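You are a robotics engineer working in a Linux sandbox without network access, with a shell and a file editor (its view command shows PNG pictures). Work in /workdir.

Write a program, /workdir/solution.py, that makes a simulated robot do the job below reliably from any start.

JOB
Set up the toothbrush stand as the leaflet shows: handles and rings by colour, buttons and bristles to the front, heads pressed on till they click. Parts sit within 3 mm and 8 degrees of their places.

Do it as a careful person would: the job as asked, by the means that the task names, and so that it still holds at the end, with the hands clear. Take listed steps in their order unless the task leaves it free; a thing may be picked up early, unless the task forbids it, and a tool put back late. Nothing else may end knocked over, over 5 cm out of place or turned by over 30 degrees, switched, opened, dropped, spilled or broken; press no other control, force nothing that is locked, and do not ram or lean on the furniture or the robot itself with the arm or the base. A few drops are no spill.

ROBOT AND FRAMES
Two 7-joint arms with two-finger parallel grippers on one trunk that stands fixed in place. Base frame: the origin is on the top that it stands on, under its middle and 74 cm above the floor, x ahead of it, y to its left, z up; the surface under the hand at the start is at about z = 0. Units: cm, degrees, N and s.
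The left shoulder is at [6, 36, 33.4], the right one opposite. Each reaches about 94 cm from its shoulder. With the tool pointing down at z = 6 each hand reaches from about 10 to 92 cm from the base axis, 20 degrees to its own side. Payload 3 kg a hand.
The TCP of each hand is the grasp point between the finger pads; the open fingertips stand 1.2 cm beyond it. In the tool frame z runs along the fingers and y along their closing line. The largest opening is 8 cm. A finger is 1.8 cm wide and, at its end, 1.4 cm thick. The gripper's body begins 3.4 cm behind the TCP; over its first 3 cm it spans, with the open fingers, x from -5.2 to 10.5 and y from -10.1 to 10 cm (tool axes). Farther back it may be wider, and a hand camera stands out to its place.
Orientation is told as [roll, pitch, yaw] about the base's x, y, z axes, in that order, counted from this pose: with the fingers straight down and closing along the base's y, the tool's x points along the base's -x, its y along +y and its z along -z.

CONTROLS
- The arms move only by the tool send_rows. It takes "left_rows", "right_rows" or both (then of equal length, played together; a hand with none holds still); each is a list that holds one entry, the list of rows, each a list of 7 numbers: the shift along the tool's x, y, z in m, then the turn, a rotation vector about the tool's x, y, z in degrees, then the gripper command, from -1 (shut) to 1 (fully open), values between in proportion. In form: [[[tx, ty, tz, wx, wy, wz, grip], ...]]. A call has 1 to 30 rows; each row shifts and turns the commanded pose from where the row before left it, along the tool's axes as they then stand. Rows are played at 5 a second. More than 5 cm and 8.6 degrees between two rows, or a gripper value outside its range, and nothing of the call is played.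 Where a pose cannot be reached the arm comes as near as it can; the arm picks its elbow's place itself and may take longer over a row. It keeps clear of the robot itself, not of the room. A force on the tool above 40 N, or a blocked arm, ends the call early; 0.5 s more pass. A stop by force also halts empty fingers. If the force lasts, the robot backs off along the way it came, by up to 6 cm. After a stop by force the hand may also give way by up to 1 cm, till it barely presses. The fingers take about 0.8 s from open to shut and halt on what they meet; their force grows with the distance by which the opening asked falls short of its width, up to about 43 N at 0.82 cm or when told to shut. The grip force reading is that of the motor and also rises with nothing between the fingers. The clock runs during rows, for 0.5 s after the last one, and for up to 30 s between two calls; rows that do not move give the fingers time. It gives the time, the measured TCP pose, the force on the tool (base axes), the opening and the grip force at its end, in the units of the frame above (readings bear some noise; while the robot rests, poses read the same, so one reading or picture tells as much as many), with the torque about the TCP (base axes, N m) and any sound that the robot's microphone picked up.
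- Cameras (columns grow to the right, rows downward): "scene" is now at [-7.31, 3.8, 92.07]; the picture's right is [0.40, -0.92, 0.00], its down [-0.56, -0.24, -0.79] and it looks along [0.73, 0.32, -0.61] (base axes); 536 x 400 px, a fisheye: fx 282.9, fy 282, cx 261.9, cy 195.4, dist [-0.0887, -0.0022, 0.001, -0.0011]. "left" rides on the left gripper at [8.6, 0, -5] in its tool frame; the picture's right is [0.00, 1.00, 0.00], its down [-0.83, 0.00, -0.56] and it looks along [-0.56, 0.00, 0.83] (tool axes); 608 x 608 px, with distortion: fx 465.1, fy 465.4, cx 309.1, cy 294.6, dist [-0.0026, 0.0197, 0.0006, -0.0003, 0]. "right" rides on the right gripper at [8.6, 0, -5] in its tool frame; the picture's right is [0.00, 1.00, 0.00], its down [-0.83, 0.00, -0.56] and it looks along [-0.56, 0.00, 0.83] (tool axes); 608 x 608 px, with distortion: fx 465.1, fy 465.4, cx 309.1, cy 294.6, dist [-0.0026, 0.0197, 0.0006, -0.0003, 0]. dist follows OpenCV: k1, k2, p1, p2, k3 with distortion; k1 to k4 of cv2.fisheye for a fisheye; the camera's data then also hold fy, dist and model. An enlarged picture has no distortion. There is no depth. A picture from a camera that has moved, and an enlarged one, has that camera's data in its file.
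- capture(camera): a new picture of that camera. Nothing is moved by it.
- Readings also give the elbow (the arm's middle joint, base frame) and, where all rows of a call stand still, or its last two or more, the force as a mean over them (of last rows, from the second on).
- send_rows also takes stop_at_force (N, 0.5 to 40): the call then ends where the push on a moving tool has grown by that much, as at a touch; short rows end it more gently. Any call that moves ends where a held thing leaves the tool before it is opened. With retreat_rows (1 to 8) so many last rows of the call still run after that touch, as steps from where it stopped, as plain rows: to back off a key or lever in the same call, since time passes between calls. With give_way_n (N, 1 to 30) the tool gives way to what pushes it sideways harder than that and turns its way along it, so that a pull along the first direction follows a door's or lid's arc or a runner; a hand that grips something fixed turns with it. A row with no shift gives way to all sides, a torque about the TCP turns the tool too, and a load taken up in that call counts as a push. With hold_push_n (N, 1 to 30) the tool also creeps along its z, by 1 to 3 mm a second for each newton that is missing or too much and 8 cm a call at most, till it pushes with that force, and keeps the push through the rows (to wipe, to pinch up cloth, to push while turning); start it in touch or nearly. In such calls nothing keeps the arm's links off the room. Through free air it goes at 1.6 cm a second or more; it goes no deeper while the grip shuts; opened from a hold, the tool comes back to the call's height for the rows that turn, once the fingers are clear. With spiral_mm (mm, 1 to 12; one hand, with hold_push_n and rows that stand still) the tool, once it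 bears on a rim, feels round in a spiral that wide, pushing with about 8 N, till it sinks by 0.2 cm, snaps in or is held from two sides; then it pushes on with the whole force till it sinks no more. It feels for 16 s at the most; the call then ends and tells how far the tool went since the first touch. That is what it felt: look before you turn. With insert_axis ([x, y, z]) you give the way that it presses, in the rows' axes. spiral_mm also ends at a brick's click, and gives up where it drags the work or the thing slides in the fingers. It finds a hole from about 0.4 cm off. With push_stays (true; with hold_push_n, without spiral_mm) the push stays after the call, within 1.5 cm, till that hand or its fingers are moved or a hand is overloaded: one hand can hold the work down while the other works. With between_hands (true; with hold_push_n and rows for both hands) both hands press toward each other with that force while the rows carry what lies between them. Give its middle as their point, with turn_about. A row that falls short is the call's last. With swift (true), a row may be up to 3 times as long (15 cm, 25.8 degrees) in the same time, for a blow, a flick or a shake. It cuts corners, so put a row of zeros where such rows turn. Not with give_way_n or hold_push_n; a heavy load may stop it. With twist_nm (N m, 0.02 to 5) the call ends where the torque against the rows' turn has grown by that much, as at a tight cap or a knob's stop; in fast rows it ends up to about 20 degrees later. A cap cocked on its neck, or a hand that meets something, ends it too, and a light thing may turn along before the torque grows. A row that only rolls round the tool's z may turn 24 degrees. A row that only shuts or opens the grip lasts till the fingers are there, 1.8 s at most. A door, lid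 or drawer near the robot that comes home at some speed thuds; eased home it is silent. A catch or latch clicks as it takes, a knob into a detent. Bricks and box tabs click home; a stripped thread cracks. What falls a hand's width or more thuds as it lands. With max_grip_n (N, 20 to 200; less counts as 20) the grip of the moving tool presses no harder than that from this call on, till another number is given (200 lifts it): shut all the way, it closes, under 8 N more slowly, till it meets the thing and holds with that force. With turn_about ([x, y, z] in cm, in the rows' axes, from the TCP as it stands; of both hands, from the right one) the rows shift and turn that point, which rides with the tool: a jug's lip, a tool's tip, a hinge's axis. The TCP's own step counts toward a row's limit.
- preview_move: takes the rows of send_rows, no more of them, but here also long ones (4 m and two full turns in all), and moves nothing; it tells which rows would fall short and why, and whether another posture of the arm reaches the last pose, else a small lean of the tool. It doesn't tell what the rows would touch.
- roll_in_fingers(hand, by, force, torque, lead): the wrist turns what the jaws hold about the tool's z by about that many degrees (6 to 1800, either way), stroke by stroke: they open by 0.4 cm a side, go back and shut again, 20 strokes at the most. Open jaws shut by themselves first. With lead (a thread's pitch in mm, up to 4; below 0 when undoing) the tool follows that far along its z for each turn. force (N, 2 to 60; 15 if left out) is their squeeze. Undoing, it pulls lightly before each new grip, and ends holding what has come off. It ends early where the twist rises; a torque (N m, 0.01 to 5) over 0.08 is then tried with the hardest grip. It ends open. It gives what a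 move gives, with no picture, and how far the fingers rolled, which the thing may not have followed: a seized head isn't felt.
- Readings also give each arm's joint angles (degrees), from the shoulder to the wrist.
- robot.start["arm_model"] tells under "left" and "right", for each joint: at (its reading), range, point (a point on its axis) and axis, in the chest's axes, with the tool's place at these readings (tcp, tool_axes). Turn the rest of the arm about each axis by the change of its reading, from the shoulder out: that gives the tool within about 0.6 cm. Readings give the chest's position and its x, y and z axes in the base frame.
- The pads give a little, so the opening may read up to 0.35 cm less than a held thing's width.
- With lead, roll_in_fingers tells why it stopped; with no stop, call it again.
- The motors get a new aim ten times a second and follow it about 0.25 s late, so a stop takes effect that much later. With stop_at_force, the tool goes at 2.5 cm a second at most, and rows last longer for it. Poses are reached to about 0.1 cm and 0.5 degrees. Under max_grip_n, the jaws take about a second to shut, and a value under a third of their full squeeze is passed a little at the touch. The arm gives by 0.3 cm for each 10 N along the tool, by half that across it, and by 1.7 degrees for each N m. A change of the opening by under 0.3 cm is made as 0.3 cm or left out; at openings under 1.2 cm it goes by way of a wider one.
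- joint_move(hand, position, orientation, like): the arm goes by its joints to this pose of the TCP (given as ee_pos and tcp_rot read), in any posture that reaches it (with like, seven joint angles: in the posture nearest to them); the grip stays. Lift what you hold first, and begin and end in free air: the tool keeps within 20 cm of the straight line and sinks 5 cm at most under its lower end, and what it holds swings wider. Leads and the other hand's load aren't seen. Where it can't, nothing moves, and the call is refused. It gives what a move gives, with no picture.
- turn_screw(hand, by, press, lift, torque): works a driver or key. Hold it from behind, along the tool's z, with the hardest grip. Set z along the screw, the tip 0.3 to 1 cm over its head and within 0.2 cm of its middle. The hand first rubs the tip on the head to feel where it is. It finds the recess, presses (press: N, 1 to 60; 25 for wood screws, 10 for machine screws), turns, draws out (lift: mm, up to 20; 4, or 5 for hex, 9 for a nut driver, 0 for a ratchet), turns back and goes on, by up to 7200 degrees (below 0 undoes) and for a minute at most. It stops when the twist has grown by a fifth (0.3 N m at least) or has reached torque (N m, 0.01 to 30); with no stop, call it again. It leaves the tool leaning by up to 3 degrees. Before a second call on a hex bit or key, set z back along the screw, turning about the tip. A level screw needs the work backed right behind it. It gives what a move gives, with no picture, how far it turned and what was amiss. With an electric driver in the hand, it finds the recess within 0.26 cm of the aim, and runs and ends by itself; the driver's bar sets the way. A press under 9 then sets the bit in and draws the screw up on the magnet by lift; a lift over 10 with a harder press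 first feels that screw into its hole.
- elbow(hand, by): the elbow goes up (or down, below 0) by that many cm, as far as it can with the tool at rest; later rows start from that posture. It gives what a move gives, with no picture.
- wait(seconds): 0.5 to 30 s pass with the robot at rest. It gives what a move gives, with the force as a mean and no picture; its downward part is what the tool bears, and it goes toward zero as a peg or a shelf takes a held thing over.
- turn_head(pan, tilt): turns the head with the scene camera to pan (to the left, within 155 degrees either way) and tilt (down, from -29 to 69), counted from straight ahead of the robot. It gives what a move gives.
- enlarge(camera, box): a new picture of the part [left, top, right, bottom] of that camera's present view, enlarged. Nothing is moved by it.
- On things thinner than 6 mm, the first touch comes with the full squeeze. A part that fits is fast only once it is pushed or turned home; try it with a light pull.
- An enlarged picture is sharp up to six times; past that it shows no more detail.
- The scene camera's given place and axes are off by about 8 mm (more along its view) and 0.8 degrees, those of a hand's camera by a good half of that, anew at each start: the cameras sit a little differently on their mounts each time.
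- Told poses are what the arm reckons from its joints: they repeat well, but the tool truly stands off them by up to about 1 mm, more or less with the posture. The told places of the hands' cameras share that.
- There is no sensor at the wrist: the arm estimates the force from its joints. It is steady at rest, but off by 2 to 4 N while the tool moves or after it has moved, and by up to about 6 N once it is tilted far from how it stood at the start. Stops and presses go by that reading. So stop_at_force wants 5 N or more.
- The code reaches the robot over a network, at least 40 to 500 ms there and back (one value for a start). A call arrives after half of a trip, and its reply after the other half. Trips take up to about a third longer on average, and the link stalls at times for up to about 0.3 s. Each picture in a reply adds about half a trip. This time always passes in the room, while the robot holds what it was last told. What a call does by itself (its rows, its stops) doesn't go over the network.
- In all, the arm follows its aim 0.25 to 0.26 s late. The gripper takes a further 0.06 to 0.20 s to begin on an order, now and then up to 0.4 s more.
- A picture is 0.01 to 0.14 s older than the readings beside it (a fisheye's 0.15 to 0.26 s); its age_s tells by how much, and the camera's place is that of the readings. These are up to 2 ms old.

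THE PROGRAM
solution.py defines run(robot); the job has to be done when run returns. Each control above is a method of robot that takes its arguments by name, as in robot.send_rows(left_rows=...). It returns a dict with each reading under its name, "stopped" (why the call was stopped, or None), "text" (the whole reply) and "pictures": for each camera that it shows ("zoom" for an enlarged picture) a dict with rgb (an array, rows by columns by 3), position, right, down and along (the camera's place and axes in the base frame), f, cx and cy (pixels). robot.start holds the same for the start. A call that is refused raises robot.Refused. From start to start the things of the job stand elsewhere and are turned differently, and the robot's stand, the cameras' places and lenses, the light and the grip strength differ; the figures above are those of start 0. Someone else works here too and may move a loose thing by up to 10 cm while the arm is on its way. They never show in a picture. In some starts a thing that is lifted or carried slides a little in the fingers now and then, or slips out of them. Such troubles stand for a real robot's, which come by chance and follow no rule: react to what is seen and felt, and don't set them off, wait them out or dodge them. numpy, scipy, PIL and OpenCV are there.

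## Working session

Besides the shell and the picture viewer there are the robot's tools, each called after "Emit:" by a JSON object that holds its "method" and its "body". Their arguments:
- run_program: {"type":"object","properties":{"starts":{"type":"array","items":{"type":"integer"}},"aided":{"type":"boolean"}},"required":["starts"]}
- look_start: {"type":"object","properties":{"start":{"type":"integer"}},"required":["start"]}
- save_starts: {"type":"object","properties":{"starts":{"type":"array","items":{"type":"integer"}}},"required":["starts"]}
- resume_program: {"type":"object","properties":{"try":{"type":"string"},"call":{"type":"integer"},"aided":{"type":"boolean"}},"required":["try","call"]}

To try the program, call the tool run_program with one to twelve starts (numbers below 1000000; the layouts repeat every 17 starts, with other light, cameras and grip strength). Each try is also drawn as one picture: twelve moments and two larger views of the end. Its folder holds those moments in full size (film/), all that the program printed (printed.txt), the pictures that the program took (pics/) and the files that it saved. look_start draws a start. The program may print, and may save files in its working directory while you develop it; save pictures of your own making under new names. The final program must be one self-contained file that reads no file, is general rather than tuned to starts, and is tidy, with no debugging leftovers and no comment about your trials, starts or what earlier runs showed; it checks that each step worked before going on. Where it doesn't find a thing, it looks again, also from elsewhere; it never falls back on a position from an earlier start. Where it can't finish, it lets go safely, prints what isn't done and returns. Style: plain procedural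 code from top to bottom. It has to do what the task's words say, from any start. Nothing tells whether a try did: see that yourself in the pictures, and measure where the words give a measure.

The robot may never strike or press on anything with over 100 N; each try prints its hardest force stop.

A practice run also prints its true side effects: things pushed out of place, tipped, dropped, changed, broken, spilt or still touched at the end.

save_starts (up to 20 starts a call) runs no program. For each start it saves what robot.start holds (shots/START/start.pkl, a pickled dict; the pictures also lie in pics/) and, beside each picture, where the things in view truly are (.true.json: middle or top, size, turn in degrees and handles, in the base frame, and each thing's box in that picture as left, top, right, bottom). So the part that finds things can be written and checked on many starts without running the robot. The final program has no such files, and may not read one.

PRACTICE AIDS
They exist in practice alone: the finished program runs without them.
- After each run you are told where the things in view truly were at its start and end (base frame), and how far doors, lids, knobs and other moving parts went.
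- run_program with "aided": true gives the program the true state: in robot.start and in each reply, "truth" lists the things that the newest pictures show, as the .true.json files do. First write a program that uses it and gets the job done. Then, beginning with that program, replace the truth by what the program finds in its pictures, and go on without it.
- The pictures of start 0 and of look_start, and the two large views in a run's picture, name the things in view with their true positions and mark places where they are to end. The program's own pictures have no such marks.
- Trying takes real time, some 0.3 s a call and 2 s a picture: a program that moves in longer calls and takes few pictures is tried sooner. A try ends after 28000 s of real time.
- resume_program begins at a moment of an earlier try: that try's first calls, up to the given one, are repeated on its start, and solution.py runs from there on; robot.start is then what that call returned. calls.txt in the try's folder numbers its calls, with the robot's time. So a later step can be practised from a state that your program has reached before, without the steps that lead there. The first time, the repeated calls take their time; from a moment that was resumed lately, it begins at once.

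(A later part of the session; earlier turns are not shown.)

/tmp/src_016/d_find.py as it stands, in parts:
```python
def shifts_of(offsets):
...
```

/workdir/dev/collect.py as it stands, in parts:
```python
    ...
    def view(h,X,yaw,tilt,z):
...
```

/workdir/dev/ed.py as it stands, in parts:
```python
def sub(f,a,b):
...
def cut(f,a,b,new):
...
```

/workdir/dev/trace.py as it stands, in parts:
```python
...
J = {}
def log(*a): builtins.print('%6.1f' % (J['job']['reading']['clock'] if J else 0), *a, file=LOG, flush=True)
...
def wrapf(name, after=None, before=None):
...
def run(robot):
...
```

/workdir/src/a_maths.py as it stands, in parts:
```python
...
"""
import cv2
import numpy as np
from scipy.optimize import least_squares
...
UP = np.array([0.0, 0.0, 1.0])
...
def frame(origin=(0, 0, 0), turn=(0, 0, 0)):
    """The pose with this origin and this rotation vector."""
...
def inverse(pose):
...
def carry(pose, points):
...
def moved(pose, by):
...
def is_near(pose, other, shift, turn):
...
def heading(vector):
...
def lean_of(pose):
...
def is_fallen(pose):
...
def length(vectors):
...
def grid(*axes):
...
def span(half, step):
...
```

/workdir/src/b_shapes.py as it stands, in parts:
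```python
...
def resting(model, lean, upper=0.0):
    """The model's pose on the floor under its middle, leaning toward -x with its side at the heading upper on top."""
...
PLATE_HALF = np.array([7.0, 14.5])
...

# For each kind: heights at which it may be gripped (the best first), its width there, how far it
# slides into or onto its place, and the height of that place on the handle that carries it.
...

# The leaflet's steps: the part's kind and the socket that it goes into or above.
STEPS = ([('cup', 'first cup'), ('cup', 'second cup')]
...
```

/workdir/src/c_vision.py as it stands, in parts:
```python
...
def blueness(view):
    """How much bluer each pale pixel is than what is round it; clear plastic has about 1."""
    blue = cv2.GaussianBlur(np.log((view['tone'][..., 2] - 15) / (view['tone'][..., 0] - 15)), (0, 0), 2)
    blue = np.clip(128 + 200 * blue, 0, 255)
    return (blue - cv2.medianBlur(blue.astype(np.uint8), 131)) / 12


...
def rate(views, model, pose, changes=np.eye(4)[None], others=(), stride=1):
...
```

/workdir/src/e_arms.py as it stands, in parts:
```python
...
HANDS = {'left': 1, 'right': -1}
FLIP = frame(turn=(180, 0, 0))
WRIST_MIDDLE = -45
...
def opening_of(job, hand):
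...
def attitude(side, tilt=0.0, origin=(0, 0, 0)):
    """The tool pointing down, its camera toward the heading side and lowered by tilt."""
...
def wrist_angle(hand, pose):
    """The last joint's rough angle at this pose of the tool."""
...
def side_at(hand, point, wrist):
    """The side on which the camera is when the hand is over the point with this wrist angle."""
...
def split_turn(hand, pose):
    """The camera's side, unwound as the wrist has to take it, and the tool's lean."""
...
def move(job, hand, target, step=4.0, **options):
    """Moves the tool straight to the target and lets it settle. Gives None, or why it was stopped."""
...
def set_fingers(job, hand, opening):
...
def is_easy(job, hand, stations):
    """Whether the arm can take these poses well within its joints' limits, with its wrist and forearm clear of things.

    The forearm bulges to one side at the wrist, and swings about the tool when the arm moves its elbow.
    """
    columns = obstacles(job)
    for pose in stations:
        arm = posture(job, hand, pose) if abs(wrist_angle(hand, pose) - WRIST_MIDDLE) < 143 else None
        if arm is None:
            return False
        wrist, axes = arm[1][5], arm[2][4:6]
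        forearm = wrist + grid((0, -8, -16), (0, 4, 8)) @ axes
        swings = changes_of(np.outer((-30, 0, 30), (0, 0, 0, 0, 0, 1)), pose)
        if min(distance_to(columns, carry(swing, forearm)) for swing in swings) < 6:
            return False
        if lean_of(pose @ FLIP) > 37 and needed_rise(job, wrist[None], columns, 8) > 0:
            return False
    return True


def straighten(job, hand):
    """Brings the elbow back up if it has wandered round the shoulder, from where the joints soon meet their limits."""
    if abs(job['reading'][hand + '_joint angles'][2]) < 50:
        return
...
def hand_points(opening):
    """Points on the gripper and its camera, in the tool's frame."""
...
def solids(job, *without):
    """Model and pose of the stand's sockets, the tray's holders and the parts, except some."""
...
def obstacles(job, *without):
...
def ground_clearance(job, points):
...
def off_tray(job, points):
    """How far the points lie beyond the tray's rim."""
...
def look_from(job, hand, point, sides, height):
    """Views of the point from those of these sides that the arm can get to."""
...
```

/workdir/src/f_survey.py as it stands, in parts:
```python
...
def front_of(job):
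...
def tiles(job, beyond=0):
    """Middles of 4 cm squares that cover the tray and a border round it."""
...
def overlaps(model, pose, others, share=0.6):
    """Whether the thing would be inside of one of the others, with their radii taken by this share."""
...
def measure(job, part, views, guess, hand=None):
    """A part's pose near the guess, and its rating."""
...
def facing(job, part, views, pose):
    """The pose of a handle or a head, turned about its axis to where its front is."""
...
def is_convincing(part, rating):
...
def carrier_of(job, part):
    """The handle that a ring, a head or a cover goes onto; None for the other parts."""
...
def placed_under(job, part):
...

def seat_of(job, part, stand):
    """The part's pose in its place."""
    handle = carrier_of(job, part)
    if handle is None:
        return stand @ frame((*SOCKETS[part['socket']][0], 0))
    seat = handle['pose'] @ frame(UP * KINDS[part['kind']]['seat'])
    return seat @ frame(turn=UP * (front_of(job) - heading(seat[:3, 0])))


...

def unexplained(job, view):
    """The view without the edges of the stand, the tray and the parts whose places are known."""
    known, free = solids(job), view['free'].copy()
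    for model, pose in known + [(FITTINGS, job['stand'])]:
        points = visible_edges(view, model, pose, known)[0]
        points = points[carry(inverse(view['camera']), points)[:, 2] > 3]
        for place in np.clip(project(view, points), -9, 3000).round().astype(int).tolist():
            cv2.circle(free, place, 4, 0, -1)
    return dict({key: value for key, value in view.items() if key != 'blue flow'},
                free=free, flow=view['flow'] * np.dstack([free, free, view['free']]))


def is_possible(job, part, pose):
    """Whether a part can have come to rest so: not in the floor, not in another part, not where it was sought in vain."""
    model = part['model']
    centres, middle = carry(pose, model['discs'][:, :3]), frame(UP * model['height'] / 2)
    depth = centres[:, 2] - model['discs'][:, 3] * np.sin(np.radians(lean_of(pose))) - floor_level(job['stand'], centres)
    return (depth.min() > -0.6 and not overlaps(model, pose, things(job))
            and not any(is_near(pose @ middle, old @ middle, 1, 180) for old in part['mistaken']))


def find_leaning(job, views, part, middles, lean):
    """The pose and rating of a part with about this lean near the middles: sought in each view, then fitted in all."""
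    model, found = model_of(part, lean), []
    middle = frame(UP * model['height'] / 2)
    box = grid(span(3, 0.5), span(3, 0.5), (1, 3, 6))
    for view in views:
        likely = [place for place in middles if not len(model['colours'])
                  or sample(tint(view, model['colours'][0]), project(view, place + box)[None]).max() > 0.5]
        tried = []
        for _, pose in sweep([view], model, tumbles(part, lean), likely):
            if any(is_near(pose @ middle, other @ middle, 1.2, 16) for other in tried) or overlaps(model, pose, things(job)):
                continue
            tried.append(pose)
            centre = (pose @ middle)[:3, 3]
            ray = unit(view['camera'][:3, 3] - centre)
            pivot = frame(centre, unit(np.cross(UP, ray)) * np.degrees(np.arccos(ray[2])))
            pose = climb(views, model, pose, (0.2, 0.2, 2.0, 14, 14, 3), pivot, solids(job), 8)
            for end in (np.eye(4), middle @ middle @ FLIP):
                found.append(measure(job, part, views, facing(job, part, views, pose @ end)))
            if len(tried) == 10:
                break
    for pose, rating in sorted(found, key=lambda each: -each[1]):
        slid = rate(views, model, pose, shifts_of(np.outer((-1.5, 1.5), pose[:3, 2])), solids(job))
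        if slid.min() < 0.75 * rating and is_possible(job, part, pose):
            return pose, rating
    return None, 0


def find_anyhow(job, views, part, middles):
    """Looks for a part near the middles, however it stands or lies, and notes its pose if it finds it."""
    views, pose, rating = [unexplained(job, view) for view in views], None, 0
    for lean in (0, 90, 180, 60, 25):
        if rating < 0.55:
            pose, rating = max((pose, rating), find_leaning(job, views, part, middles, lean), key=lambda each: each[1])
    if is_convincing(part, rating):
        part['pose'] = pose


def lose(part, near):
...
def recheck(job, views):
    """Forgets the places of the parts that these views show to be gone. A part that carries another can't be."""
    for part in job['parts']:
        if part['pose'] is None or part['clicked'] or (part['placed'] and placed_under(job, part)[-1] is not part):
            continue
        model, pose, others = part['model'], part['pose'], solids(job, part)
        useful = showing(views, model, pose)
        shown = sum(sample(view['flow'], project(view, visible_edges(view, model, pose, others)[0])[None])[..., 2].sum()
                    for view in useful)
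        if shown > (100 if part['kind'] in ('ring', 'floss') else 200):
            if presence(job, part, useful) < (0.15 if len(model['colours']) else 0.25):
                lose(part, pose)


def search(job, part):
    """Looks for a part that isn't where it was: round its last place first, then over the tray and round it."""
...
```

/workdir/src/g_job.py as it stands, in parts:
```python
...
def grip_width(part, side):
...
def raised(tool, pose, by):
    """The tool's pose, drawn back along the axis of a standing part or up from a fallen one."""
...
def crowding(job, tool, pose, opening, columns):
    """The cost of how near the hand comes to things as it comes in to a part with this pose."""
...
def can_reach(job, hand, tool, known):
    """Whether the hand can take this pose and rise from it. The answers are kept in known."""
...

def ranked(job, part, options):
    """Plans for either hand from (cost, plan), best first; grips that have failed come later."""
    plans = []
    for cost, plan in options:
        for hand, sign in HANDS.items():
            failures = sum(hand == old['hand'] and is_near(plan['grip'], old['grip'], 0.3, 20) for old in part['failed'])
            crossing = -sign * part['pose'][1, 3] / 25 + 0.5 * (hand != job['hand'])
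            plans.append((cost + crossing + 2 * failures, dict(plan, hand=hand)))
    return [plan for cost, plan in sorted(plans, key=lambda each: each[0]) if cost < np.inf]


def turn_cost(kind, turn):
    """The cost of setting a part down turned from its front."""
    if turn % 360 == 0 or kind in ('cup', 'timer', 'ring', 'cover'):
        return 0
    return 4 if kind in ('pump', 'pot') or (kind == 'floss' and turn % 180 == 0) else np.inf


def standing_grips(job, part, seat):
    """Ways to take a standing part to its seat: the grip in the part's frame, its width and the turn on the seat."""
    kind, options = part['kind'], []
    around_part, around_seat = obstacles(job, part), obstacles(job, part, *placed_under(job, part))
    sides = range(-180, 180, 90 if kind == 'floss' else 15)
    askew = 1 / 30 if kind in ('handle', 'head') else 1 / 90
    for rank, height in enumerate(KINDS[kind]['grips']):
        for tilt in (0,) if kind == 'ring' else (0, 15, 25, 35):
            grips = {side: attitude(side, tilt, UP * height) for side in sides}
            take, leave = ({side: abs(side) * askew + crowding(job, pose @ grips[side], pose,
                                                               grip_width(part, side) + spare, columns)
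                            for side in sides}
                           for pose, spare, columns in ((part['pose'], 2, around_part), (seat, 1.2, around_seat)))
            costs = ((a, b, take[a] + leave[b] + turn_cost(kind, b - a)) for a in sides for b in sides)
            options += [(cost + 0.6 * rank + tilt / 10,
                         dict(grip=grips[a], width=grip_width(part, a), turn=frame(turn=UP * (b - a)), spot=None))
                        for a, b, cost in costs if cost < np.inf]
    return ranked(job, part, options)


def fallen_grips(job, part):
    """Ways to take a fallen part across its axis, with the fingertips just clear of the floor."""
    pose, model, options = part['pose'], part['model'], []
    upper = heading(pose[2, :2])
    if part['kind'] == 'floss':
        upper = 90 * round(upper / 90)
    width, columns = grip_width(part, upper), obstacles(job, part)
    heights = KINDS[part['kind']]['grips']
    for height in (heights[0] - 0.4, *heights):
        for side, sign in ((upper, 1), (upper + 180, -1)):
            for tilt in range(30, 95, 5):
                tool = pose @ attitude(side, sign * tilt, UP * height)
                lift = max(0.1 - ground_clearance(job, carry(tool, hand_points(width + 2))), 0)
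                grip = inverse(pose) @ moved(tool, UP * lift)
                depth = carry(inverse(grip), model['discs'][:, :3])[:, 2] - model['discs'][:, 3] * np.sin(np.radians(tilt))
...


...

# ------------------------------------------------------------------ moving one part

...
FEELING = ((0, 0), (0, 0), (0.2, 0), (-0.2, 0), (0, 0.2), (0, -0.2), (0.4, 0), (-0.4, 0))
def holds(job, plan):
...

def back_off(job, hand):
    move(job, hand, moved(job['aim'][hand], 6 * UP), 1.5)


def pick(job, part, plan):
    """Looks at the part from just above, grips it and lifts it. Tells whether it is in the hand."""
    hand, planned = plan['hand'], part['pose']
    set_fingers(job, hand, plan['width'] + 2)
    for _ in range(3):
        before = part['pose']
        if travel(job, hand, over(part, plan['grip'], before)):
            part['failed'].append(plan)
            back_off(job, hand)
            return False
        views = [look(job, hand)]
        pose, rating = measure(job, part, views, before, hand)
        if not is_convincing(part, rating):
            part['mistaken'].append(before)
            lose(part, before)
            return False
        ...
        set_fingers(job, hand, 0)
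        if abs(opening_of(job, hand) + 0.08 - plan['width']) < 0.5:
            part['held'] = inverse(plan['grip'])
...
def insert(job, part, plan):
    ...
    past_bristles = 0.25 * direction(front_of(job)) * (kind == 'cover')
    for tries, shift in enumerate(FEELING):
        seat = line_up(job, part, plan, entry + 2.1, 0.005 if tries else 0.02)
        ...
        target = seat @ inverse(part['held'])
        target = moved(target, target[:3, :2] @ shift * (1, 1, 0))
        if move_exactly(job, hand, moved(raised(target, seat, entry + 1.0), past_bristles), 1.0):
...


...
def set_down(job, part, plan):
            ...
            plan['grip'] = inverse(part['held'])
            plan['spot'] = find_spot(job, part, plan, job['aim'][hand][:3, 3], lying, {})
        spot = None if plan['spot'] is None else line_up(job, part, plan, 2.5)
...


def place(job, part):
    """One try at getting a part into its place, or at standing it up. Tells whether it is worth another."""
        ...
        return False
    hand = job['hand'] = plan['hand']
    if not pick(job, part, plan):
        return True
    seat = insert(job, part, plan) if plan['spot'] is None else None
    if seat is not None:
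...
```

```bash
cd /workdir && cat dev/trace.py dev/drop.py dev/off.py dev/tsearch.py dev/ed.py dev/sum.sh dev/dsum.py build.sh; ls runs | tail -14
```

```text
# ---- development tracing (not part of the final program)
import builtins, time, pickle, traceback
LOG = open('log.txt', 'w')
J = {}
def log(*a): builtins.print('%6.1f' % (J['job']['reading']['clock'] if J else 0), *a, file=LOG, flush=True)
def pr(p): return 'None' if p is None else '%s y%.1f l%.1f' % (np.round(p[:3, 3], 2).tolist(), heading(p[:3, 0]), lean_of(p))
def wrapf(name, after=None, before=None):
    f = globals()[name]
    def g(*a, **k):
        if before: before(*a, **k)
        t = time.process_time(); r = f(*a, **k); J['dt'] = time.process_time() - t
        if after: after(r, *a, **k)
        return r
    globals()[name] = g
def _play(r, job, hand, poses, **o):
    R = job['reading']; e = tool_pose(job, hand)[:3, 3] - poses[-1][:3, 3]
    if r or o or R.get('heard') or length(e) > .4:
        log('    mv', hand[0], np.round(poses[-1][:3, 3], 2).tolist(), 'err', np.round(e, 2).tolist(), 'F', R[hand + '_force'], 'w', R[hand + '_grip_width'], np.round(R[hand + '_joint angles']).astype(int).tolist(), list(o), (r or '')[:90], R.get('heard', ''))
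    if R[hand + '_joint angles'][6] < -198 or R[hand + '_joint angles'][6] > 108: log('    J7', R[hand + '_joint angles'])
wrapf('play', _play, lambda job, *a, **k: J.update(job=job))
def truths(job):
    t = J.get('truth') or []
    return t['things'] if isinstance(t, dict) else t
NAMES = dict(cup='cup', floss='floss', pump='pump', pot='pot', timer='timer', handle='handle', ring='ring', head='head', cover='cover')
def tr(job, p, pose):
    c = carry(pose, UP * p['model']['height'] / 2)
    L = [t for t in truths(job) if p['kind'] in t['name'] and 'centre' in t]
    if not L: return ''
    t = min(L, key=lambda t: length(np.array(t['centre']) - c))
    if p['kind'] == 'head' and length(np.array(t['centre']) - c) > 4: return ''
    d = np.array(t['centre']) - c - (.13 * pose[:3, 0] if p['kind'] == 'head' else 0)
    return ' | T %s y%s l%s%s' % (np.round(d, 1).tolist(), t.get('yaw'), t.get('tilt'), ' <<<' if length(d) > .3 or abs(t.get('tilt', 0) - lean_of(pose)) > 3 else '')
def _look(v, job, hand):
    J['n'] = J.get('n', 0) + 1
    J.setdefault('looks', []).append(dict(hand=hand, tool=tool_pose(job, hand), w=opening_of(job, hand), told=v['told'], mount=job['mount'].get(hand), bal=job['balance'].get(hand, 1.0), stand=job['stands'].get(hand), truth=truths(job), holders=[(m['radius'], q) for m, q in job['holders']], parts=[(p['name'], p['pose'], p['held'], p['placed']) for p in job['parts']]))
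    pickle.dump(J['looks'], open('looks.pkl', 'wb'))
wrapf('look', _look)
wrapf('spot_the_stand', lambda r, job: log('scene', pr(r)))
wrapf('calibrate', lambda r, *a: log('cal', np.round(r[0][:3, 3], 2), np.round(rotation_of(r[0]), 2), pr(r[1]), round(r[2], 2)))
wrapf('look_at', lambda r, job, hand, *a, **k: r is None and log('  look_at FAILED', hand, a))
wrapf('in_reach', lambda r, job, hand, s: r or log('  not in reach', hand, pr(s[-1])))
wrapf('survey', lambda r, job, v: log('survey %.0fs' % J['dt'], '; '.join(p['name'] + ' ' + pr(p['pose']) for p in job['parts'])))
wrapf('search', lambda r, job, p: log('  SEARCH', p['name'], pr(p['pose']), '%.0fs' % J['dt']))
wrapf('place', lambda r, job, p: r or log('FAILED', p['name']), lambda job, p: log('==', p['name'], 'AGAIN' * (p['tries'] > 0)))
wrapf('make_plan', lambda r, job, p: log('  plan', r and (r['hand'], 'side', round(heading(r['grip'][:3, 0])), 'tilt', round(180 - lean_of(r['grip'])), 'at', np.round(r['grip'][:3, 3], 2).tolist(), ('turn', round(heading(r['turn'][:3, 0]))) if r['spot'] is None else ('spot', pr(r['spot']))), '%.1fs' % J['dt']))
_locate = locate
def locate(views, model, expected, *a, **k):
    r = _locate(views, model, expected, *a, **k); J['loc'] = r; J['exp'] = expected
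    return r
wrapf('find_button', lambda r, *a: J.update(front=r))
wrapf('find_bristles', lambda r, *a: J.update(front=r))
wrapf('facing', lambda r, job, p, v, pose: p['kind'] in ('handle', 'head') and len(v) == 1 and log('  front', J['front'], '->', pr(r)))
def fr(p): return ''
wrapf('measure', lambda r, job, p, v, g, hand=None: hand and log('  look#%d' % J['n'], pr(r[0]), '%.2f' % r[1] + tr(job, p, r[0])))
def _fingers(job, hand, w):
    if w == 0: log('  pre#%d' % J['n'], np.round(J['loc'][0][:3, 3] - J['exp'][:3, 3], 2).tolist(), '%.2f' % J['loc'][1])
wrapf('set_fingers', None, _fingers)
wrapf('pick', lambda r, job, p, plan: log('  pick', r, 'w', opening_of(job, plan['hand'])))
def _held(r, job, p, plan, v, doubt):
    d = inverse(plan['grip']); t = p['held'] @ inverse(d)
    log('  held#%d' % J['n'], np.round(t[:3, 3], 2).tolist(), np.round(rotation_of(t), 1).tolist(), '%.2f' % J['loc'][1], 'w', opening_of(job, plan['hand']), tr(job, p, tool_pose(job, plan['hand']) @ p['held']))
wrapf('measure_held', _held)
wrapf('measure_seat', lambda r, job, p, *a: log('  seat', pr(r), ('%.2f hy %.1f' % (J['loc'][1], heading(J['loc'][0][:3, 0]))) if carrier_of(job, p) else ''))
wrapf('set_down', None, lambda job, p, plan: log('  SET DOWN', p['name']))
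wrapf('lose', None, lambda p, near: log('  LOSE', p['name'], '%.2f' % J['loc'][1]))
wrapf('straighten', lambda r, job, hand: abs(J['j'][2]) >= 50 and log('  STRAIGHTEN', hand, np.round(J['j']).tolist(), '->', np.round(job['reading'][hand + '_joint angles']).tolist()), lambda job, hand: J.update(j=job['reading'][hand + '_joint angles']))
wrapf('recheck', lambda r, job, v: log('  recheck #%d' % J['n'], len(v), 'views'))
wrapf('find_leaning', lambda r, job, v, p, m, lean: log('  fallen?', p['name'], lean, pr(r[0]), '%.2f %.0fs' % (r[1], J['dt']), '' if r[0] is None else tr(job, p, r[0])))
wrapf('check_seat', lambda r, job, p, v, seat, least: log('  check#%d' % J['n'], p['placed'], np.round(J['loc'][0][:3, 3] - seat[:3, 3], 2).tolist(), 'yaw %.1f lean %.1f' % (heading((inverse(seat) @ (J['loc'][0] if p['pose'] is None else p['pose']))[:3, 0]), lean_of(J['loc'][0])), '%.2f' % J['loc'][1] + tr(job, p, J['loc'][0])))
_run = run
def run(robot):
    class Spy:
        def __getattr__(s, n): return getattr(robot, n)
        def capture(s, **k):
            r = robot.capture(**k); J['truth'] = r.get('truth'); return r
    try: _run(Spy())
    except Exception:
        log(traceback.format_exc()); raise
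    log('end')


# ---- practice only: drops parts on purpose, and goes on after failures
_play2 = play
DROP = {}
def play(job, hand, poses, **o):
    if not DROP:
        rng = np.random.default_rng(abs(hash(tuple(job['robot'].start['right_ee_pos']) + tuple(job['robot'].start['left_ee_pos']) + (SALT,))) % 2 ** 32)
        names = [p['name'] for p in job['parts'] if p['kind'] in DROP_KINDS]
        DROP.update(rng=rng, left={n: rng.integers(1, 34) for n in rng.choice(names, min(DROP_COUNT, len(names)), replace=False)})
        log('drops', {str(k): int(v) for k, v in DROP['left'].items()})
    part = next((p for p in job['parts'] if p['held'] is not None and p['name'] in DROP['left']), None)
    if part is None or hand != job['hand'] or job['opening'][hand] > 0:
        return _play2(job, hand, poses, **o)
    k = DROP['left'][part['name']]
    if k >= len(poses) or 'hold_push_n' in o:
        DROP['left'][part['name']] -= len(poses) if 'hold_push_n' not in o else 0
        return _play2(job, hand, poses, **o)
    del DROP['left'][part['name']]
    stretch = poses[max(k - 24, 0):k + 3]
    if k > 24: _play2(job, hand, poses[:k - 24], **o)
    rows = rows_along(job['aim'][hand], stretch, 0)
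    for r in rows[-3:]: r[6] = float(np.clip((opening_of(job, hand) + 0.8) / 4 - 1, -1, 1))
    job['reading'] = job['robot'].send_rows(**{hand + '_rows': [rows]})
    job['aim'][hand] = tool_pose(job, hand) if job['reading']['stopped'] else stretch[-1]
    _play2(job, hand, [job['aim'][hand]] * 6)
    _play2(job, hand, [job['aim'][hand]] * 4)
    log('  DROP', part['name'], 'at', np.round(tool_pose(job, hand)[:3, 3], 1).tolist(), 'w', opening_of(job, hand))
    return 'the held thing left the tool'
def set_up(job):
    for part in job['parts']:
        if all(p['placed'] for p in job['parts'][:[p['name'] for p in job['parts']].index(part['name'])] if p['socket'] == part['socket']):
            for part['tries'] in range(7):
                if part['placed'] or not place(job, part): break
            if not part['placed']: log('GAVE UP', part['name'])
# offline helpers around src/*
import glob,json,sys,os,pickle,time
exec(''.join(open(f).read() for f in sorted(glob.glob('/workdir/src/*.py'))))
def loadp(f):
    p=json.load(open(f[:-4]+'.json'));p['rgb']=cv2.imread(f)[:,:,::-1].copy();return p
CAMINTOOL=np.eye(4);CAMINTOOL[:3,:3]=np.array([[0,1,0],[-.829,0,-.559],[-.559,0,.829]]).T
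def tool_of(p,hand):
    told=np.eye(4);told[:3]=np.array([p[k] for k in ('right','down','along','position')]).T
    C=CAMINTOOL.copy();C[:3,3]=[8.62,.01,-5.10] if hand=='left' else [8.61,.02,-4.96]
    return told@inverse(C)
def loadv(f,mount=None,opening=8,bal=1.0):
    p=loadp(f);hand='left' if 'left' in f else 'right' if 'right' in f else None
    v=make_view(p,mount,bal,tool_of(p,hand) if hand else None,opening);v['file']=f;v['tool']=tool_of(p,hand) if hand else None;return v
def draw(v,items,s=2,crop=True,gain=1.3,size=None):
    im=np.clip((v['tone']-25)*gain,0,255);im=(im*(.6+.4*v['flow'][...,2:])).astype(np.uint8)
    P=[]
    for it in items:
        X,n=visible_edges(v,it[0],it[1],it[2] if len(it)>2 else ());P.append(project(v,X))
    A=np.vstack(P) if P else np.zeros((0,2));x0=y0=0
    if crop and len(A):
        x0,y0=np.clip(A.min(0)-15,0,590).astype(int);x1,y1=np.clip(A.max(0)+15,18,607).astype(int);im=im[y0:max(y1,y0+8),x0:max(x1,x0+8)]
    if size: s=size/max(im.shape[:2])
    im=cv2.resize(im,None,fx=s,fy=s,interpolation=cv2.INTER_CUBIC)
    for q in (A-(x0,y0)+.5)*s-.5:
        if abs(q).max()<5000: cv2.circle(im,tuple(int(round(a*8)) for a in q),8,(255,255,0),-1,cv2.LINE_AA,3)
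    return im[::-1,::-1].copy()
def sheet(ims,f,width=1900):
    rows=[[]]
    for i in ims:
        if sum(j.shape[1]+3 for j in rows[-1])+i.shape[1]>width and rows[-1]: rows.append([])
        rows[-1].append(i)
    R=[]
    for r in rows:
        h=max(i.shape[0] for i in r);a=np.concatenate([np.pad(i,((0,h-i.shape[0]+3),(0,3),(0,0))) for i in r],1);R.append(a)
    w=max(a.shape[1] for a in R)
    cv2.imwrite(f,np.concatenate([np.pad(a,((0,0),(0,w-a.shape[1]),(0,0))) for a in R])[:,:,::-1])
def pr(p): return '%s yaw %.1f lean %.1f'%(np.round(p[:3,3],2).tolist(),heading(p[:3,0]),lean_of(p))
M0={'left':frame([-0.29,0.324,0.023],[-0.176,0.133,0.159]),'right':frame([0.187,-0.457,-0.811],[0.298,0.044,0.333])}
CAL=pickle.load(open('/workdir/dev/cal.pkl','rb'))
SRC=[('cup',41.6,24),('cup',41.6,35),('floss',60.6,-3),('pump',61.6,35),('pot',60.6,8),('timer',60.6,17),('green handle',41.6,-18.5),('red handle',41.6,-25.5),('blue handle',41.6,-32.5),('red ring',60.1,-18),('blue ring',60.1,-24.5),('green ring',60.1,-31),('head',51.6,-18),('head',51.6,-24.5),('head',51.6,-31),('cover',52.6,23),('cover',52.6,29.8),('cover',52.6,36.6)]
DST=[(-3.6,-10.5,0),(-3.6,-3,0),(-3.6,10.8,0),(-3.6,4.2,0),(2.6,11.5,0),(2.6,6.4,0),(2.6,-5,0),(2.6,-11,0),(2.6,1,0),(2.6,-11,12.4),(2.6,1,12.4),(2.6,-5,12.4),(2.6,-11,13.2),(2.6,-5,13.2),(2.6,1,13.2),(2.6,-11,11.2),(2.6,-5,11.2),(2.6,1,11.2)]
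WID=[5.6,5.6,4.2,3.6,3.2,2.1,2.7,2.7,2.7,2,2,2,1.4,1.4,1.4,2.9,2.9,2.9];GZ=[7.4,7.4,4,11,5.7,7.9,12,12,12,1.35,1.35,1.35,3.9,3.9,3.9,9.3,9.3,9.3]
def srcposes(st): return [(k,st@frame([x-46.1,y-2,-1.4])) for k,x,y in SRC]
def hand_of(f): return 'left' if 'left' in f else 'right'

def runlooks(d):
    """list of (view, record) lazily: returns function n->(view,rec), n counted from 1"""
    L=pickle.load(open(d+'/looks.pkl','rb'))
    fs=[f for f in sorted(glob.glob(d+'/pics/*.png'),key=lambda f:int(os.path.basename(f).split('_')[0])) if ('left' in f or 'right' in f) and not os.path.basename(f).startswith('000')]
    def get(n):
        r=L[n-1];f=fs[n-1];v=make_view(loadp(f),r['mount'],r['bal'],r['tool'],r['w']);v['file']=f;return v,r
    get.n=len(L);get.fs=fs
    return get
def model_named(name):
    return SHAPES.get(name,SHAPES.get(name.split()[-1]))
def others_of(r,*skip): return [(model_named(n),p) for n,p,h,pl in r['parts'] if p is not None and n not in skip]
class FakeRobot:
    def __init__(s,n=0): s.start=pickle.load(open('/workdir/shots/%d/start.pkl'%n,'rb'))
    def preview_move(s,**k): return dict(text='ok')
def job_of(r,n=0):
    rb=FakeRobot(n)
    job=dict(robot=rb,reading=rb.start,heard='',hand='left',stand=r['stand'],stands={h:r['stand'] for h in HANDS},mount={},balance={},holders=[(post(1.3 if a>1.3 else .7,a),q) for a,q in r.get('holders',[])],strays=[],parts=[new_part(*s) for s in STEPS])
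    for p,(nm,pose,held,pl) in zip(job['parts'],r['parts']): p.update(pose=pose,held=held,placed=pl)
    job['aim']={h:attitude(0,0,(42,62*s,40)) for h,s in HANDS.items()};job['opening']=dict.fromkeys(HANDS,8.)
    return job
def part_of(job,name): return next(p for p in job['parts'] if p['name']==name)
def fk(rb,hand,joints):
    model=rb.start['arm_model'][hand];chain=frame(rb.start['chest position']);P=[];A=[]
    for point,axis,angle in zip(np.array(model['point']),np.array(model['axis']),np.array(joints)-model['at']):
        P.append(carry(chain,point));A.append(chain[:3,:3]@axis);chain=chain@frame(point,axis*angle)@frame(-point)
    return np.array(P),np.array(A),carry(chain,model['tcp'])
exec(open('/workdir/dev/off.py').read())
import re,multiprocessing as mp
cv2.setNumThreads(1)
# tsearch.py dir:look:part ...  offline search on the recorded views that end at that look
def one(arg):
    global find_leaning
    d,n,name=arg.split(':');d=glob.glob('/workdir/runs/'+d)[0];n=int(n);g=runlooks(d);name=name.replace('_',' ')
    VR=[g(i) for i in range(n-2,n+1)];views=[v for v,r in VR];job=job_of(VR[-1][1]);p=part_of(job,name);p['pose']=None
    T=[x for v,r in VR for x in (r['truth']['things'] if isinstance(r['truth'],dict) else r['truth']) if p['kind'] in x['name'] and 'centre' in x]
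    point=np.mean([v['camera'][:3,3]+v['camera'][:3,2]*(v['camera'][2,3]-2)/-v['camera'][2,2] for v in views],0)
    middles=tiles(job,16);middles=middles[length(middles-point)<20]
    o=arg;f0=find_leaning;R=[]
    def find_leaning(job,views,part,middles,lean):
        t=time.process_time();P,r=f0(job,views,part,middles,lean);R.append((lean,P,r,time.process_time()-t));return P,r
    recheck(job,views);find_anyhow(job,views,p,middles);find_leaning=f0
    for lean,P,r,t in R:
        if P is None: continue
        c=carry(P,UP*p['model']['height']/2);x=min(T,key=lambda x:length(c-x['centre'])) if T else None
        o+='\n   %3d %.2f %s l%.0f %.0fs'%(lean,r,np.round(c,1).tolist(),lean_of(P),t)+(' T%s l%s'%(x['centre'],x.get('tilt')) if x and length(c-x['centre'])<1 else ' (no truth)')+(' *' if P is p['pose'] else '')
    ims=[draw(v,[(p['model'],p['pose'])] if p['pose'] is not None else [],s=.7,crop=False) for v in views]
    return o,ims
if __name__=='__main__':
    I=[]
    with mp.Pool(2) as P:
        for o,ims in P.imap(one,sys.argv[1:]): print(o,flush=True);I+=ims
    sheet(I,'/workdir/view/f.png',1300)
def sub(f,a,b):
    f='/workdir/'+f;s=open(f).read();assert s.count(a)==1,(f,a,s.count(a));open(f,'w').write(s.replace(a,b))
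def cut(f,a,b,new):
    f='/workdir/'+f;s=open(f).read();i=s.index(a);j=s.index(b,i+1) if b else len(s);open(f,'w').write(s[:i]+new+s[j:])
A,B,C,D,E,F,G,T=['src/%s.py'%n for n in 'a_maths b_shapes c_vision d_find e_arms f_survey g_job'.split()]+['dev/trace.py']
#!/bin/bash
# sum.sh run  -> anomalies only
for d in /workdir/runs/$1_*; do echo "#### $(basename $d) $(tail -1 $d/log.txt) $(cat $d/printed.txt 2>/dev/null | tail -1 | cut -c1-150)"
awk '/ == /{p=$3" "$4} /<<<|False|FAILED|SEARCH|None|Error|Traceback|J7|thud|left the tool|NOTE/{print p": "$0}' $d/log.txt | cut -c1-${2:-200} | head -${3:-14}; done
import sys,glob,re
for d in sorted(glob.glob('/workdir/runs/%s_*'%sys.argv[1])):
    L=open(d+'/log.txt').read().split('\n');print('##',d.split('start')[1],L[-2][:8])
    cur=None;ev=[]
    def flush():
        if ev and any(e[0] in 'DLG' or e.startswith('set') for e in ev): print('  ',cur+':',' '.join(ev))
    for l in L:
        m=re.search(r' == (.*?) (AGAIN)?$',l)
        if m:
            if m.group(1)!=cur: flush();cur=m.group(1);ev=[]
            else: ev.append('|')
        elif 'DROP' in l: ev.append('DROP'+l.split(' at ')[1].split(' w')[0].replace(' ',''))
        elif 'SEARCH' in l: m=re.search(r'(\[.*\]) y\S+ l(\S+)',l);ev.append('S(%s)'%('l'+m.group(2) if m else 'None'))
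        elif ' plan ' in l and ev: ev.append('noplan' if 'plan None' in l else ('t%s'%re.search(r"'tilt', (\d+)",l).group(1))+('->l'+re.search(r" l(\d+)\.",l).group(1) if 'spot' in l else ''))
        elif 'pick False' in l: ev.append('pickF')
        elif 'SET DOWN' in l: ev.append('setdown')
        elif 'LOSE' in l and cur not in l: ev.append('LOSE:'+l.split('LOSE ')[1].replace(' ','_'))
        elif 'GAVE UP' in l: ev.append('GAVEUP')
        elif 'check#' in l and ev: ev.append('ok' if 'True' in l else 'chkF')
        elif 'force' in l and 'above' in l or 'fell short' in l or 'blocked' in l: ev.append('!'+l[-50:].strip().replace(' ','_'))
    flush()
#!/bin/bash
# build.sh [dev files...]  -> solution.py
cd /workdir; cat src/*.py "$@" > solution.py; python -m py_compile solution.py && wc -l solution.py
017_start10
017_start14
018_start200
018_start201
018_start202
018_start203
018_start204
018_start205
018_start206
018_start207
018_start208
018_start209
018_start211
018_start214
```

```bash
cd /workdir && cp -r src src_018b && cat > /tmp/e1.py <<'EOF'
exec(open('/workdir/dev/ed.py').read())
cut(B,"# For each kind: heights","# The leaflet's steps",'''# For each kind: heights at which it is gripped (the best first), others that do for moving it aside, its width,
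# how far it slides into or onto its place, and the height of that place on the handle that carries it.
KINDS = {
    'cup': dict(grips=(7.0, 7.6), spare=(6.6, 4.3, 1.5), width=5.65, entry=0.8),
    'floss': dict(grips=(3.5, 3.8), spare=(3.1, 2.3, 1.1), width=4.2, entry=1.4),
    'pump': dict(grips=(10.9,), spare=(10.5, 7.0, 3.0), width=3.6, entry=1.6),
    'pot': dict(grips=(5.3, 5.9), spare=(4.9, 3.2, 1.2), width=3.2, entry=1.4),
    'timer': dict(grips=(7.6, 8.1), spare=(7.2, 1.0), width=2.1, entry=1.6),
    'handle': dict(grips=(11.85,), spare=(11.4, 8.0, 5.0, 2.0), width=2.7, entry=2.4),
    'ring': dict(grips=(1.35,), spare=(0.9, 0.4, -0.55), width=2.0, entry=2.6, seat=12.4),
    'head': dict(grips=(3.9,), spare=(3.5, 1.2), width=1.25, entry=1.8, seat=13.2),
    'cover': dict(grips=(8.4, 9.3), spare=(8.0, 5.0, 1.6), width=2.9, entry=8.9, seat=11.2),
}

''')
sub(C,'''    return (blue - cv2.medianBlur(blue.astype(np.uint8), 131)) / 12''','''    reach = int(np.clip(2100 / view['camera'][2, 3], 65, 127))
    return (blue - cv2.medianBlur(blue.astype(np.uint8), 2 * reach + 1)) / 12''')
sub(F,'''            and not any(is_near(pose @ middle, old @ middle, 1, 180) for old in part['mistaken']))''',
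'''            and sum(is_near(pose @ middle, old @ middle, 1, 181) for old in part['mistaken']) < 2)''')
sub(F,'''    for pose, rating in sorted(found, key=lambda each: -each[1]):
        slid = rate(views, model, pose, shifts_of(np.outer((-1.5, 1.5), pose[:3, 2])), solids(job))
        if slid.min() < 0.75 * rating and is_possible(job, part, pose):
            return pose, rating
    return None, 0
''','''    best = None, 0
    for pose, rating in found:
        merit = rating - 0.012 * np.clip(off_tray(job, pose[:3, 3]), 0, 7) - 0.03 * (lean_of(pose) > 135)
        if merit > best[1] and is_possible(job, part, pose):
            if rate(views, model, pose, shifts_of(np.outer((-1.5, 1.5), pose[:3, 2])), solids(job)).min() < 0.75 * rating:
                best = pose, merit
    return best
''')
sub(F,'''    if is_convincing(part, rating):
        part['pose'] = pose
''','''    if is_convincing(part, rating):
        part['pose'] = end_over_end(part, pose) if part['kind'] == 'ring' and lean_of(pose) > 90 else pose
''')
sub(F,'''            for end in (np.eye(4), middle @ middle @ FLIP):
                found.append(measure(job, part, views, facing(job, part, views, pose @ end)))''','''            for guess in (pose, end_over_end(part, pose)):
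                found.append(measure(job, part, views, facing(job, part, views, guess)))''')
sub(F,'''def unexplained(job, view):''','''def end_over_end(part, pose):
    return pose @ frame(UP * part['model']['height']) @ FLIP


def unexplained(job, view):''')
cut(G,"def ranked(","def turn_cost",'''def ranked(job, part, options):
    """Plans for either hand from (cost, plan, the tool's poses), best first; grips that have failed come later."""
    plans = []
    for cost, plan, tools in options:
        for hand, sign in HANDS.items():
            failures = sum(hand == old['hand'] and is_near(plan['grip'], old['grip'], 0.3, 20) for old in part['failed'])
            crossing = -sign * part['pose'][1, 3] / 25 + 0.5 * (hand != job['hand'])
            strain = sum(max(abs(wrist_angle(hand, tool) - WRIST_MIDDLE) - 90, 0) for tool in tools) / 50
            plans.append((cost + crossing + strain + 2 * failures, dict(plan, hand=hand)))
    return [plan for cost, plan in sorted(plans, key=lambda each: each[0])]


''')
sub(G,'''            options += [(cost + 0.6 * rank + tilt / 10,
                         dict(grip=grips[a], width=grip_width(part, a), turn=frame(turn=UP * (b - a)), spot=None))
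''','''            options += [(cost + 0.6 * rank + tilt / 10,
                         dict(grip=grips[a], width=grip_width(part, a), turn=frame(turn=UP * (b - a)), spot=None),
                         (part['pose'] @ grips[a], seat @ grips[b]))
''')
cut(G,"def fallen_grips(","# ------------------------------------------------------------------ moving one part",'''def spare_grips(job, part):
    """Ways to take a part that lies or is hemmed in: across its axis, with the fingertips just clear of the floor."""
    pose, discs, kind, options = part['pose'], part['model']['discs'], KINDS[part['kind']], []
    sides = range(0, 360, 90) if part['kind'] == 'floss' else heading(pose[2, :2]) + np.arange(0, 360, 15)
    columns = obstacles(job, part)
    for side, tilt, height in grid(sides, span(150, 7.5), kind['grips'] + kind['spare']):
        tool, width = pose @ attitude(side, tilt, UP * height), grip_width(part, side)
        lean, roll = lean_of(tool @ FLIP), abs(tool[2, 1])
        if lean > 62 or roll > 0.3:
            continue
        rise = max(0.1 - ground_clearance(job, carry(tool, hand_points(width + 2))), 0)
        tool = moved(tool, UP * rise)
        depth = carry(inverse(tool) @ pose, discs[:, :3])[:, 2] - discs[:, 3] * abs(np.sin(np.radians(tilt)))
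        if rise < 1.1 and -3.1 < depth.min() < 0.6:
            cost = (crowding(job, tool, pose, width + 2, columns) + 2 * rise + 5 * roll + (tilt < 0)
                    + max(lean, abs(tilt)) / 15 + max(kind['grips'][0] - 0.5 - height, 0) / 3)
            if cost < np.inf:
                options.append((cost, dict(grip=inverse(pose) @ tool, width=width), [tool]))
    return ranked(job, part, options)


def free_spots(job, part, near, beyond):
    """Places on the tray with room round them, near a point but beyond that distance from it; the best ones first."""
    spots, columns, radius = tiles(job), obstacles(job, part), part['model']['radius']
    off_plate = (abs(carry(inverse(job['stand']), spots)[:, :2]) - PLATE_HALF).max(1)
    room = np.minimum((length(spots[:, None, :2] - columns[:, :2]) - columns[:, 3]).min(1), off_plate + 1)
    costs = np.maximum(8 - room, 0) + length(spots - near) / 15
    usable = (room > radius + 2) & (off_tray(job, spots) < -radius - 1) & (length(spots - near) > beyond)
    return spots[usable][np.argsort(costs[usable])][:12]


def find_spot(job, part, plan, spots, lying, known):
    """A pose on one of the spots, standing or lying, in which the hand can leave the part with this grip; or None."""
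    hand, grip, columns = plan['hand'], plan['grip'], obstacles(job, part)
    rest = resting(part['model'], lying * 90, heading(-grip[:2, 2]))
    if (lean_of(rest @ grip @ FLIP) > 80
            or carry(rest @ grip, hand_points(plan['width']))[:, 2].min() < (-0.05 if lying else 0.05)):
        return None
    for spot in spots:
        for wrist in (-120, -90, -150, -60, -30, 0, 30, -180, 60, 90):
            pose = frame(spot, UP * (side_at(hand, spot, wrist) - split_turn(hand, moved(rest @ grip, spot))[0])) @ rest
            if (crowding(job, pose @ grip, pose, plan['width'] + 1.2, columns) < 1
                    and not overlaps(part['model'], pose, solids(job, part), 1.5)
                    and can_reach(job, hand, pose @ grip, known)):
                return pose
    return None


def plan_for_seat(job, part):
    """The best hand and grip for taking a standing part to its seat; None if there is none."""
    if is_fallen(part['pose']):
        return None
    seat, known = seat_of(job, part, job['stand']), {}
    return next((plan for plan in standing_grips(job, part, seat)
                 if all(can_reach(job, plan['hand'], end @ plan['grip'], known)
                        for end in (part['pose'], seat @ plan['turn']))), None)


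def easy_grips(job, part):
    return (plan for plan in spare_grips(job, part) if is_easy(job, plan['hand'], [part['pose'] @ plan['grip']]))


def plan_aside(job, part, near, beyond=0):
    """A plan for standing the part on a free spot, or else for laying it there to get a better grip; or None."""
    plans, spots, known = list(islice(easy_grips(job, part), 40)), free_spots(job, part, near, beyond), {}
    for lying in (False, True):
        for plan in plans:
            spot = find_spot(job, part, plan, spots, lying, known)
            if spot is not None and can_reach(job, plan['hand'], part['pose'] @ plan['grip'], known):
                return dict(plan, spot=spot)
    return None


def plan_room(job, part):
    """A loose neighbour that keeps the hand from the part, and a plan for moving it away; or None twice."""
    middle = carry(part['pose'], UP * part['model']['height'] / 2)
    loose = [each for each in job['parts'] if each is not part and each['pose'] is not None and is_loose(job, each)]
    loose.sort(key=lambda each: length(each['pose'][:3, 3] - middle) - each['model']['height'] / 3 + 8 * each['placed'])
    for count, neighbour in enumerate(loose[:7], 1):
        cleared = dict(job, parts=[dict(each, pose=None) if any(each is gone for gone in loose[:count]) else each
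                                   for each in job['parts']])
        if next(easy_grips(cleared, part), None) is not None:
            for blocker in loose[:count][::-1]:
                plan = plan_aside(job, blocker, middle, 17)
                if plan is not None:
                    return blocker, plan
            break
    return None, None


''')
sub(G,"for count, neighbour in enumerate(loose[:7], 1):","for count in range(1, 8):")
sub(G,"find_spot(job, part, plan, job['aim'][hand][:3, 3], lying, {})","find_spot(job, part, plan, free_spots(job, part, job['aim'][hand][:3, 3], 0), lying, {})")
sub(G,"if abs(opening_of(job, hand) + 0.08 - plan['width']) < 0.5:","if abs(opening_of(job, hand) + 0.08 - plan['width']) < 0.38 + 0.06 * plan['width']:")
sub(G,'''    part['failed'].append(plan)
    move(job, hand, raised(job['aim'][hand], pose, 7), 1.5)
''','''    part['failed'].append(plan)
    part['mistaken'] += [pose] * int(opening_of(job, hand) < 0.3)
    move(job, hand, raised(job['aim'][hand], pose, 7), 1.5)
''')
sub(G,'''                return True
        set_fingers(job, hand, plan['width'] + 2)
    part['failed'].append(plan)
    part['mistaken'] += [pose] * int(opening_of(job, hand) < 0.3)
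''','''                return True
        elif not holds(job, plan):
            part['mistaken'].append(pose)
        set_fingers(job, hand, plan['width'] + 2)
    part['failed'].append(plan)
''')
cut(G,"def place(job, part):","    hand = job['hand'] = plan['hand']",'''def shift(job, part, plan):
    """Takes a part to its seat or spot as planned, and notes where it ends."""
''')
sub(G,'''    if not pick(job, part, plan):
        return True
''','''    if not pick(job, part, plan):
        return
''')
sub(G,'''        back_off(job, hand)
    return True

''','''        back_off(job, hand)


def advance(job, part):
    """One move toward getting a part into its place. Tells whether it is worth another."""
    pose = part['pose']
    if pose is None:
        return search(job, part)
    plan = plan_for_seat(job, part) or plan_aside(job, part, pose[:3, 3])
    thing, plan = (part, plan) if plan is not None else plan_room(job, part)
    if plan is None:
        part['mistaken'].append(pose)
        lose(part, pose)
    else:
        shift(job, thing, plan)
    return True

''')
sub(G,"for tries, shift in enumerate(FEELING):","for tries, offset in enumerate(FEELING):")
sub(G,"target[:3, :2] @ shift * (1, 1, 0)","target[:3, :2] @ offset * (1, 1, 0)")
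cut(G,"def set_up(job):","def run(robot):",'''def set_up(job):
    """Works through the leaflet's steps, goes back to any that have come undone, and ends with a look at the whole."""
    while True:
        if all(part['placed'] for part in job['parts']):
            sides = front_of(job) + np.array([-35, 35, 180])
            recheck(job, look_from(job, job['hand'], moved(job['stand'], 8 * UP)[:3, 3], sides, 32))
        part = next((each for each in job['parts'] if not each['placed']), None)
        if part is None:
            return
        while not part['placed'] and is_due(job, part):
            part['tries'] += 1
            if part['tries'] > 24 or not advance(job, part):
                return


''')
sub(F,'''def seat_of(job, part, stand):''','''def is_due(job, part):
    """Whether all that goes under this part is in its place."""
    stack = [each for each in job['parts'] if each['socket'] == part['socket']]
    return all(each['placed'] for each in takewhile(lambda each: each is not part, stack))


def is_loose(job, part):
    """Whether the part can be taken by itself: it isn't clicked on, and it carries no other."""
    return not part['clicked'] and (not part['placed'] or placed_under(job, part)[-1] is part)


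def seat_of(job, part, stand):''')
sub(F,"if part['pose'] is None or part['clicked'] or (part['placed'] and placed_under(job, part)[-1] is not part):","if part['pose'] is None or not is_loose(job, part):")
sub(F,'''        handle = carrier_of(job, part)
        if handle is None or handle['placed']:
            seat =''','''        if is_due(job, part):
            seat =''')
sub(A,"import cv2\n","from itertools import islice, takewhile\n\nimport cv2\n")
sub(T,"wrapf('place', lambda r, job, p: r or log('FAILED', p['name']), lambda job, p: log('==', p['name'], 'AGAIN' * (p['tries'] > 0)))","wrapf('advance', lambda r, job, p: r or log('FAILED', p['name']), lambda job, p: log('==', p['name'], 'AGAIN' * (p['tries'] > 1)))\nwrapf('plan_room', lambda r, job, p: log('  ROOM', r[0] and r[0]['name'], '%.0fs' % J['dt']))")
sub(T,"wrapf('make_plan', lambda r, job, p: log(","for _n in ('plan_for_seat', 'plan_aside'): wrapf(_n, lambda r, job, p, *a: (r or a or not is_fallen(p['pose'])) and log(")
cut('dev/drop.py',"def set_up(job):",None,'''_set_up = set_up
def set_up(job):
    for part in job['parts']:
        while not part['placed'] and is_due(job, part):
            part['tries'] += 1
            if part['tries'] > 14 or not advance(job, part):
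                log('GAVE UP', part['name'])
                break
    if all(p['placed'] for p in job['parts']): _set_up(job)
''')
sub('dev/dsum.py',"        elif 'pick False'","        elif 'ROOM' in l: ev.append('ROOM:'+l.split('ROOM ')[1].replace(' ','_'))\n        elif 'STRAIGHTEN' in l: ev.append('STR')\n        elif 'pick False'")
sub('dev/dsum.py',"e[0] in 'DLG'","e[0] in 'DLGRS!'")
EOF
python /tmp/e1.py && ./build.sh dev/trace.py && grep -n "plan None" runs/018_*/log.txt | head -20; grep -n -B3 "LOSE.*cover" runs/018_*/log.txt | grep "look#" | cut -c1-200
```

```text
1852 solution.py
runs/018_start200/log.txt:225: 763.4   plan None 2.4s
runs/018_start203/log.txt:238: 739.8   plan None 0.6s
runs/018_start203/log.txt:245: 739.8   plan None 0.6s
runs/018_start204/log.txt:108: 495.2   plan None 0.5s
runs/018_start205/log.txt:176: 586.4   plan None 2.2s
runs/018_start207/log.txt:103: 438.8   plan None 0.4s
runs/018_start207/log.txt:213: 820.6   plan None 4.6s
runs/018_start208/log.txt:256: 945.8   plan None 4.4s
runs/018_start209/log.txt:93: 410.7   plan None 0.5s
runs/018_start211/log.txt:221: 766.0   plan None 2.2s
runs/018_start214/log.txt:190: 676.2   plan None 0.6s
runs/018_start214/log.txt:221: 781.0   plan None 2.3s
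runs/018_start207/log.txt-206- 800.1   look#83 [47.67, -16.37, 0.91] y0.1 l0.1 0.13 | T [1.1, 7.5, 12.6] y60.0 l0 <<<
runs/018_start208/log.txt-232- 771.8   look#91 [54.07, 27.0, 2.25] y-67.3 l85.5 0.33 | T [0.1, 0.1, 0.1] y122.0 l86
```

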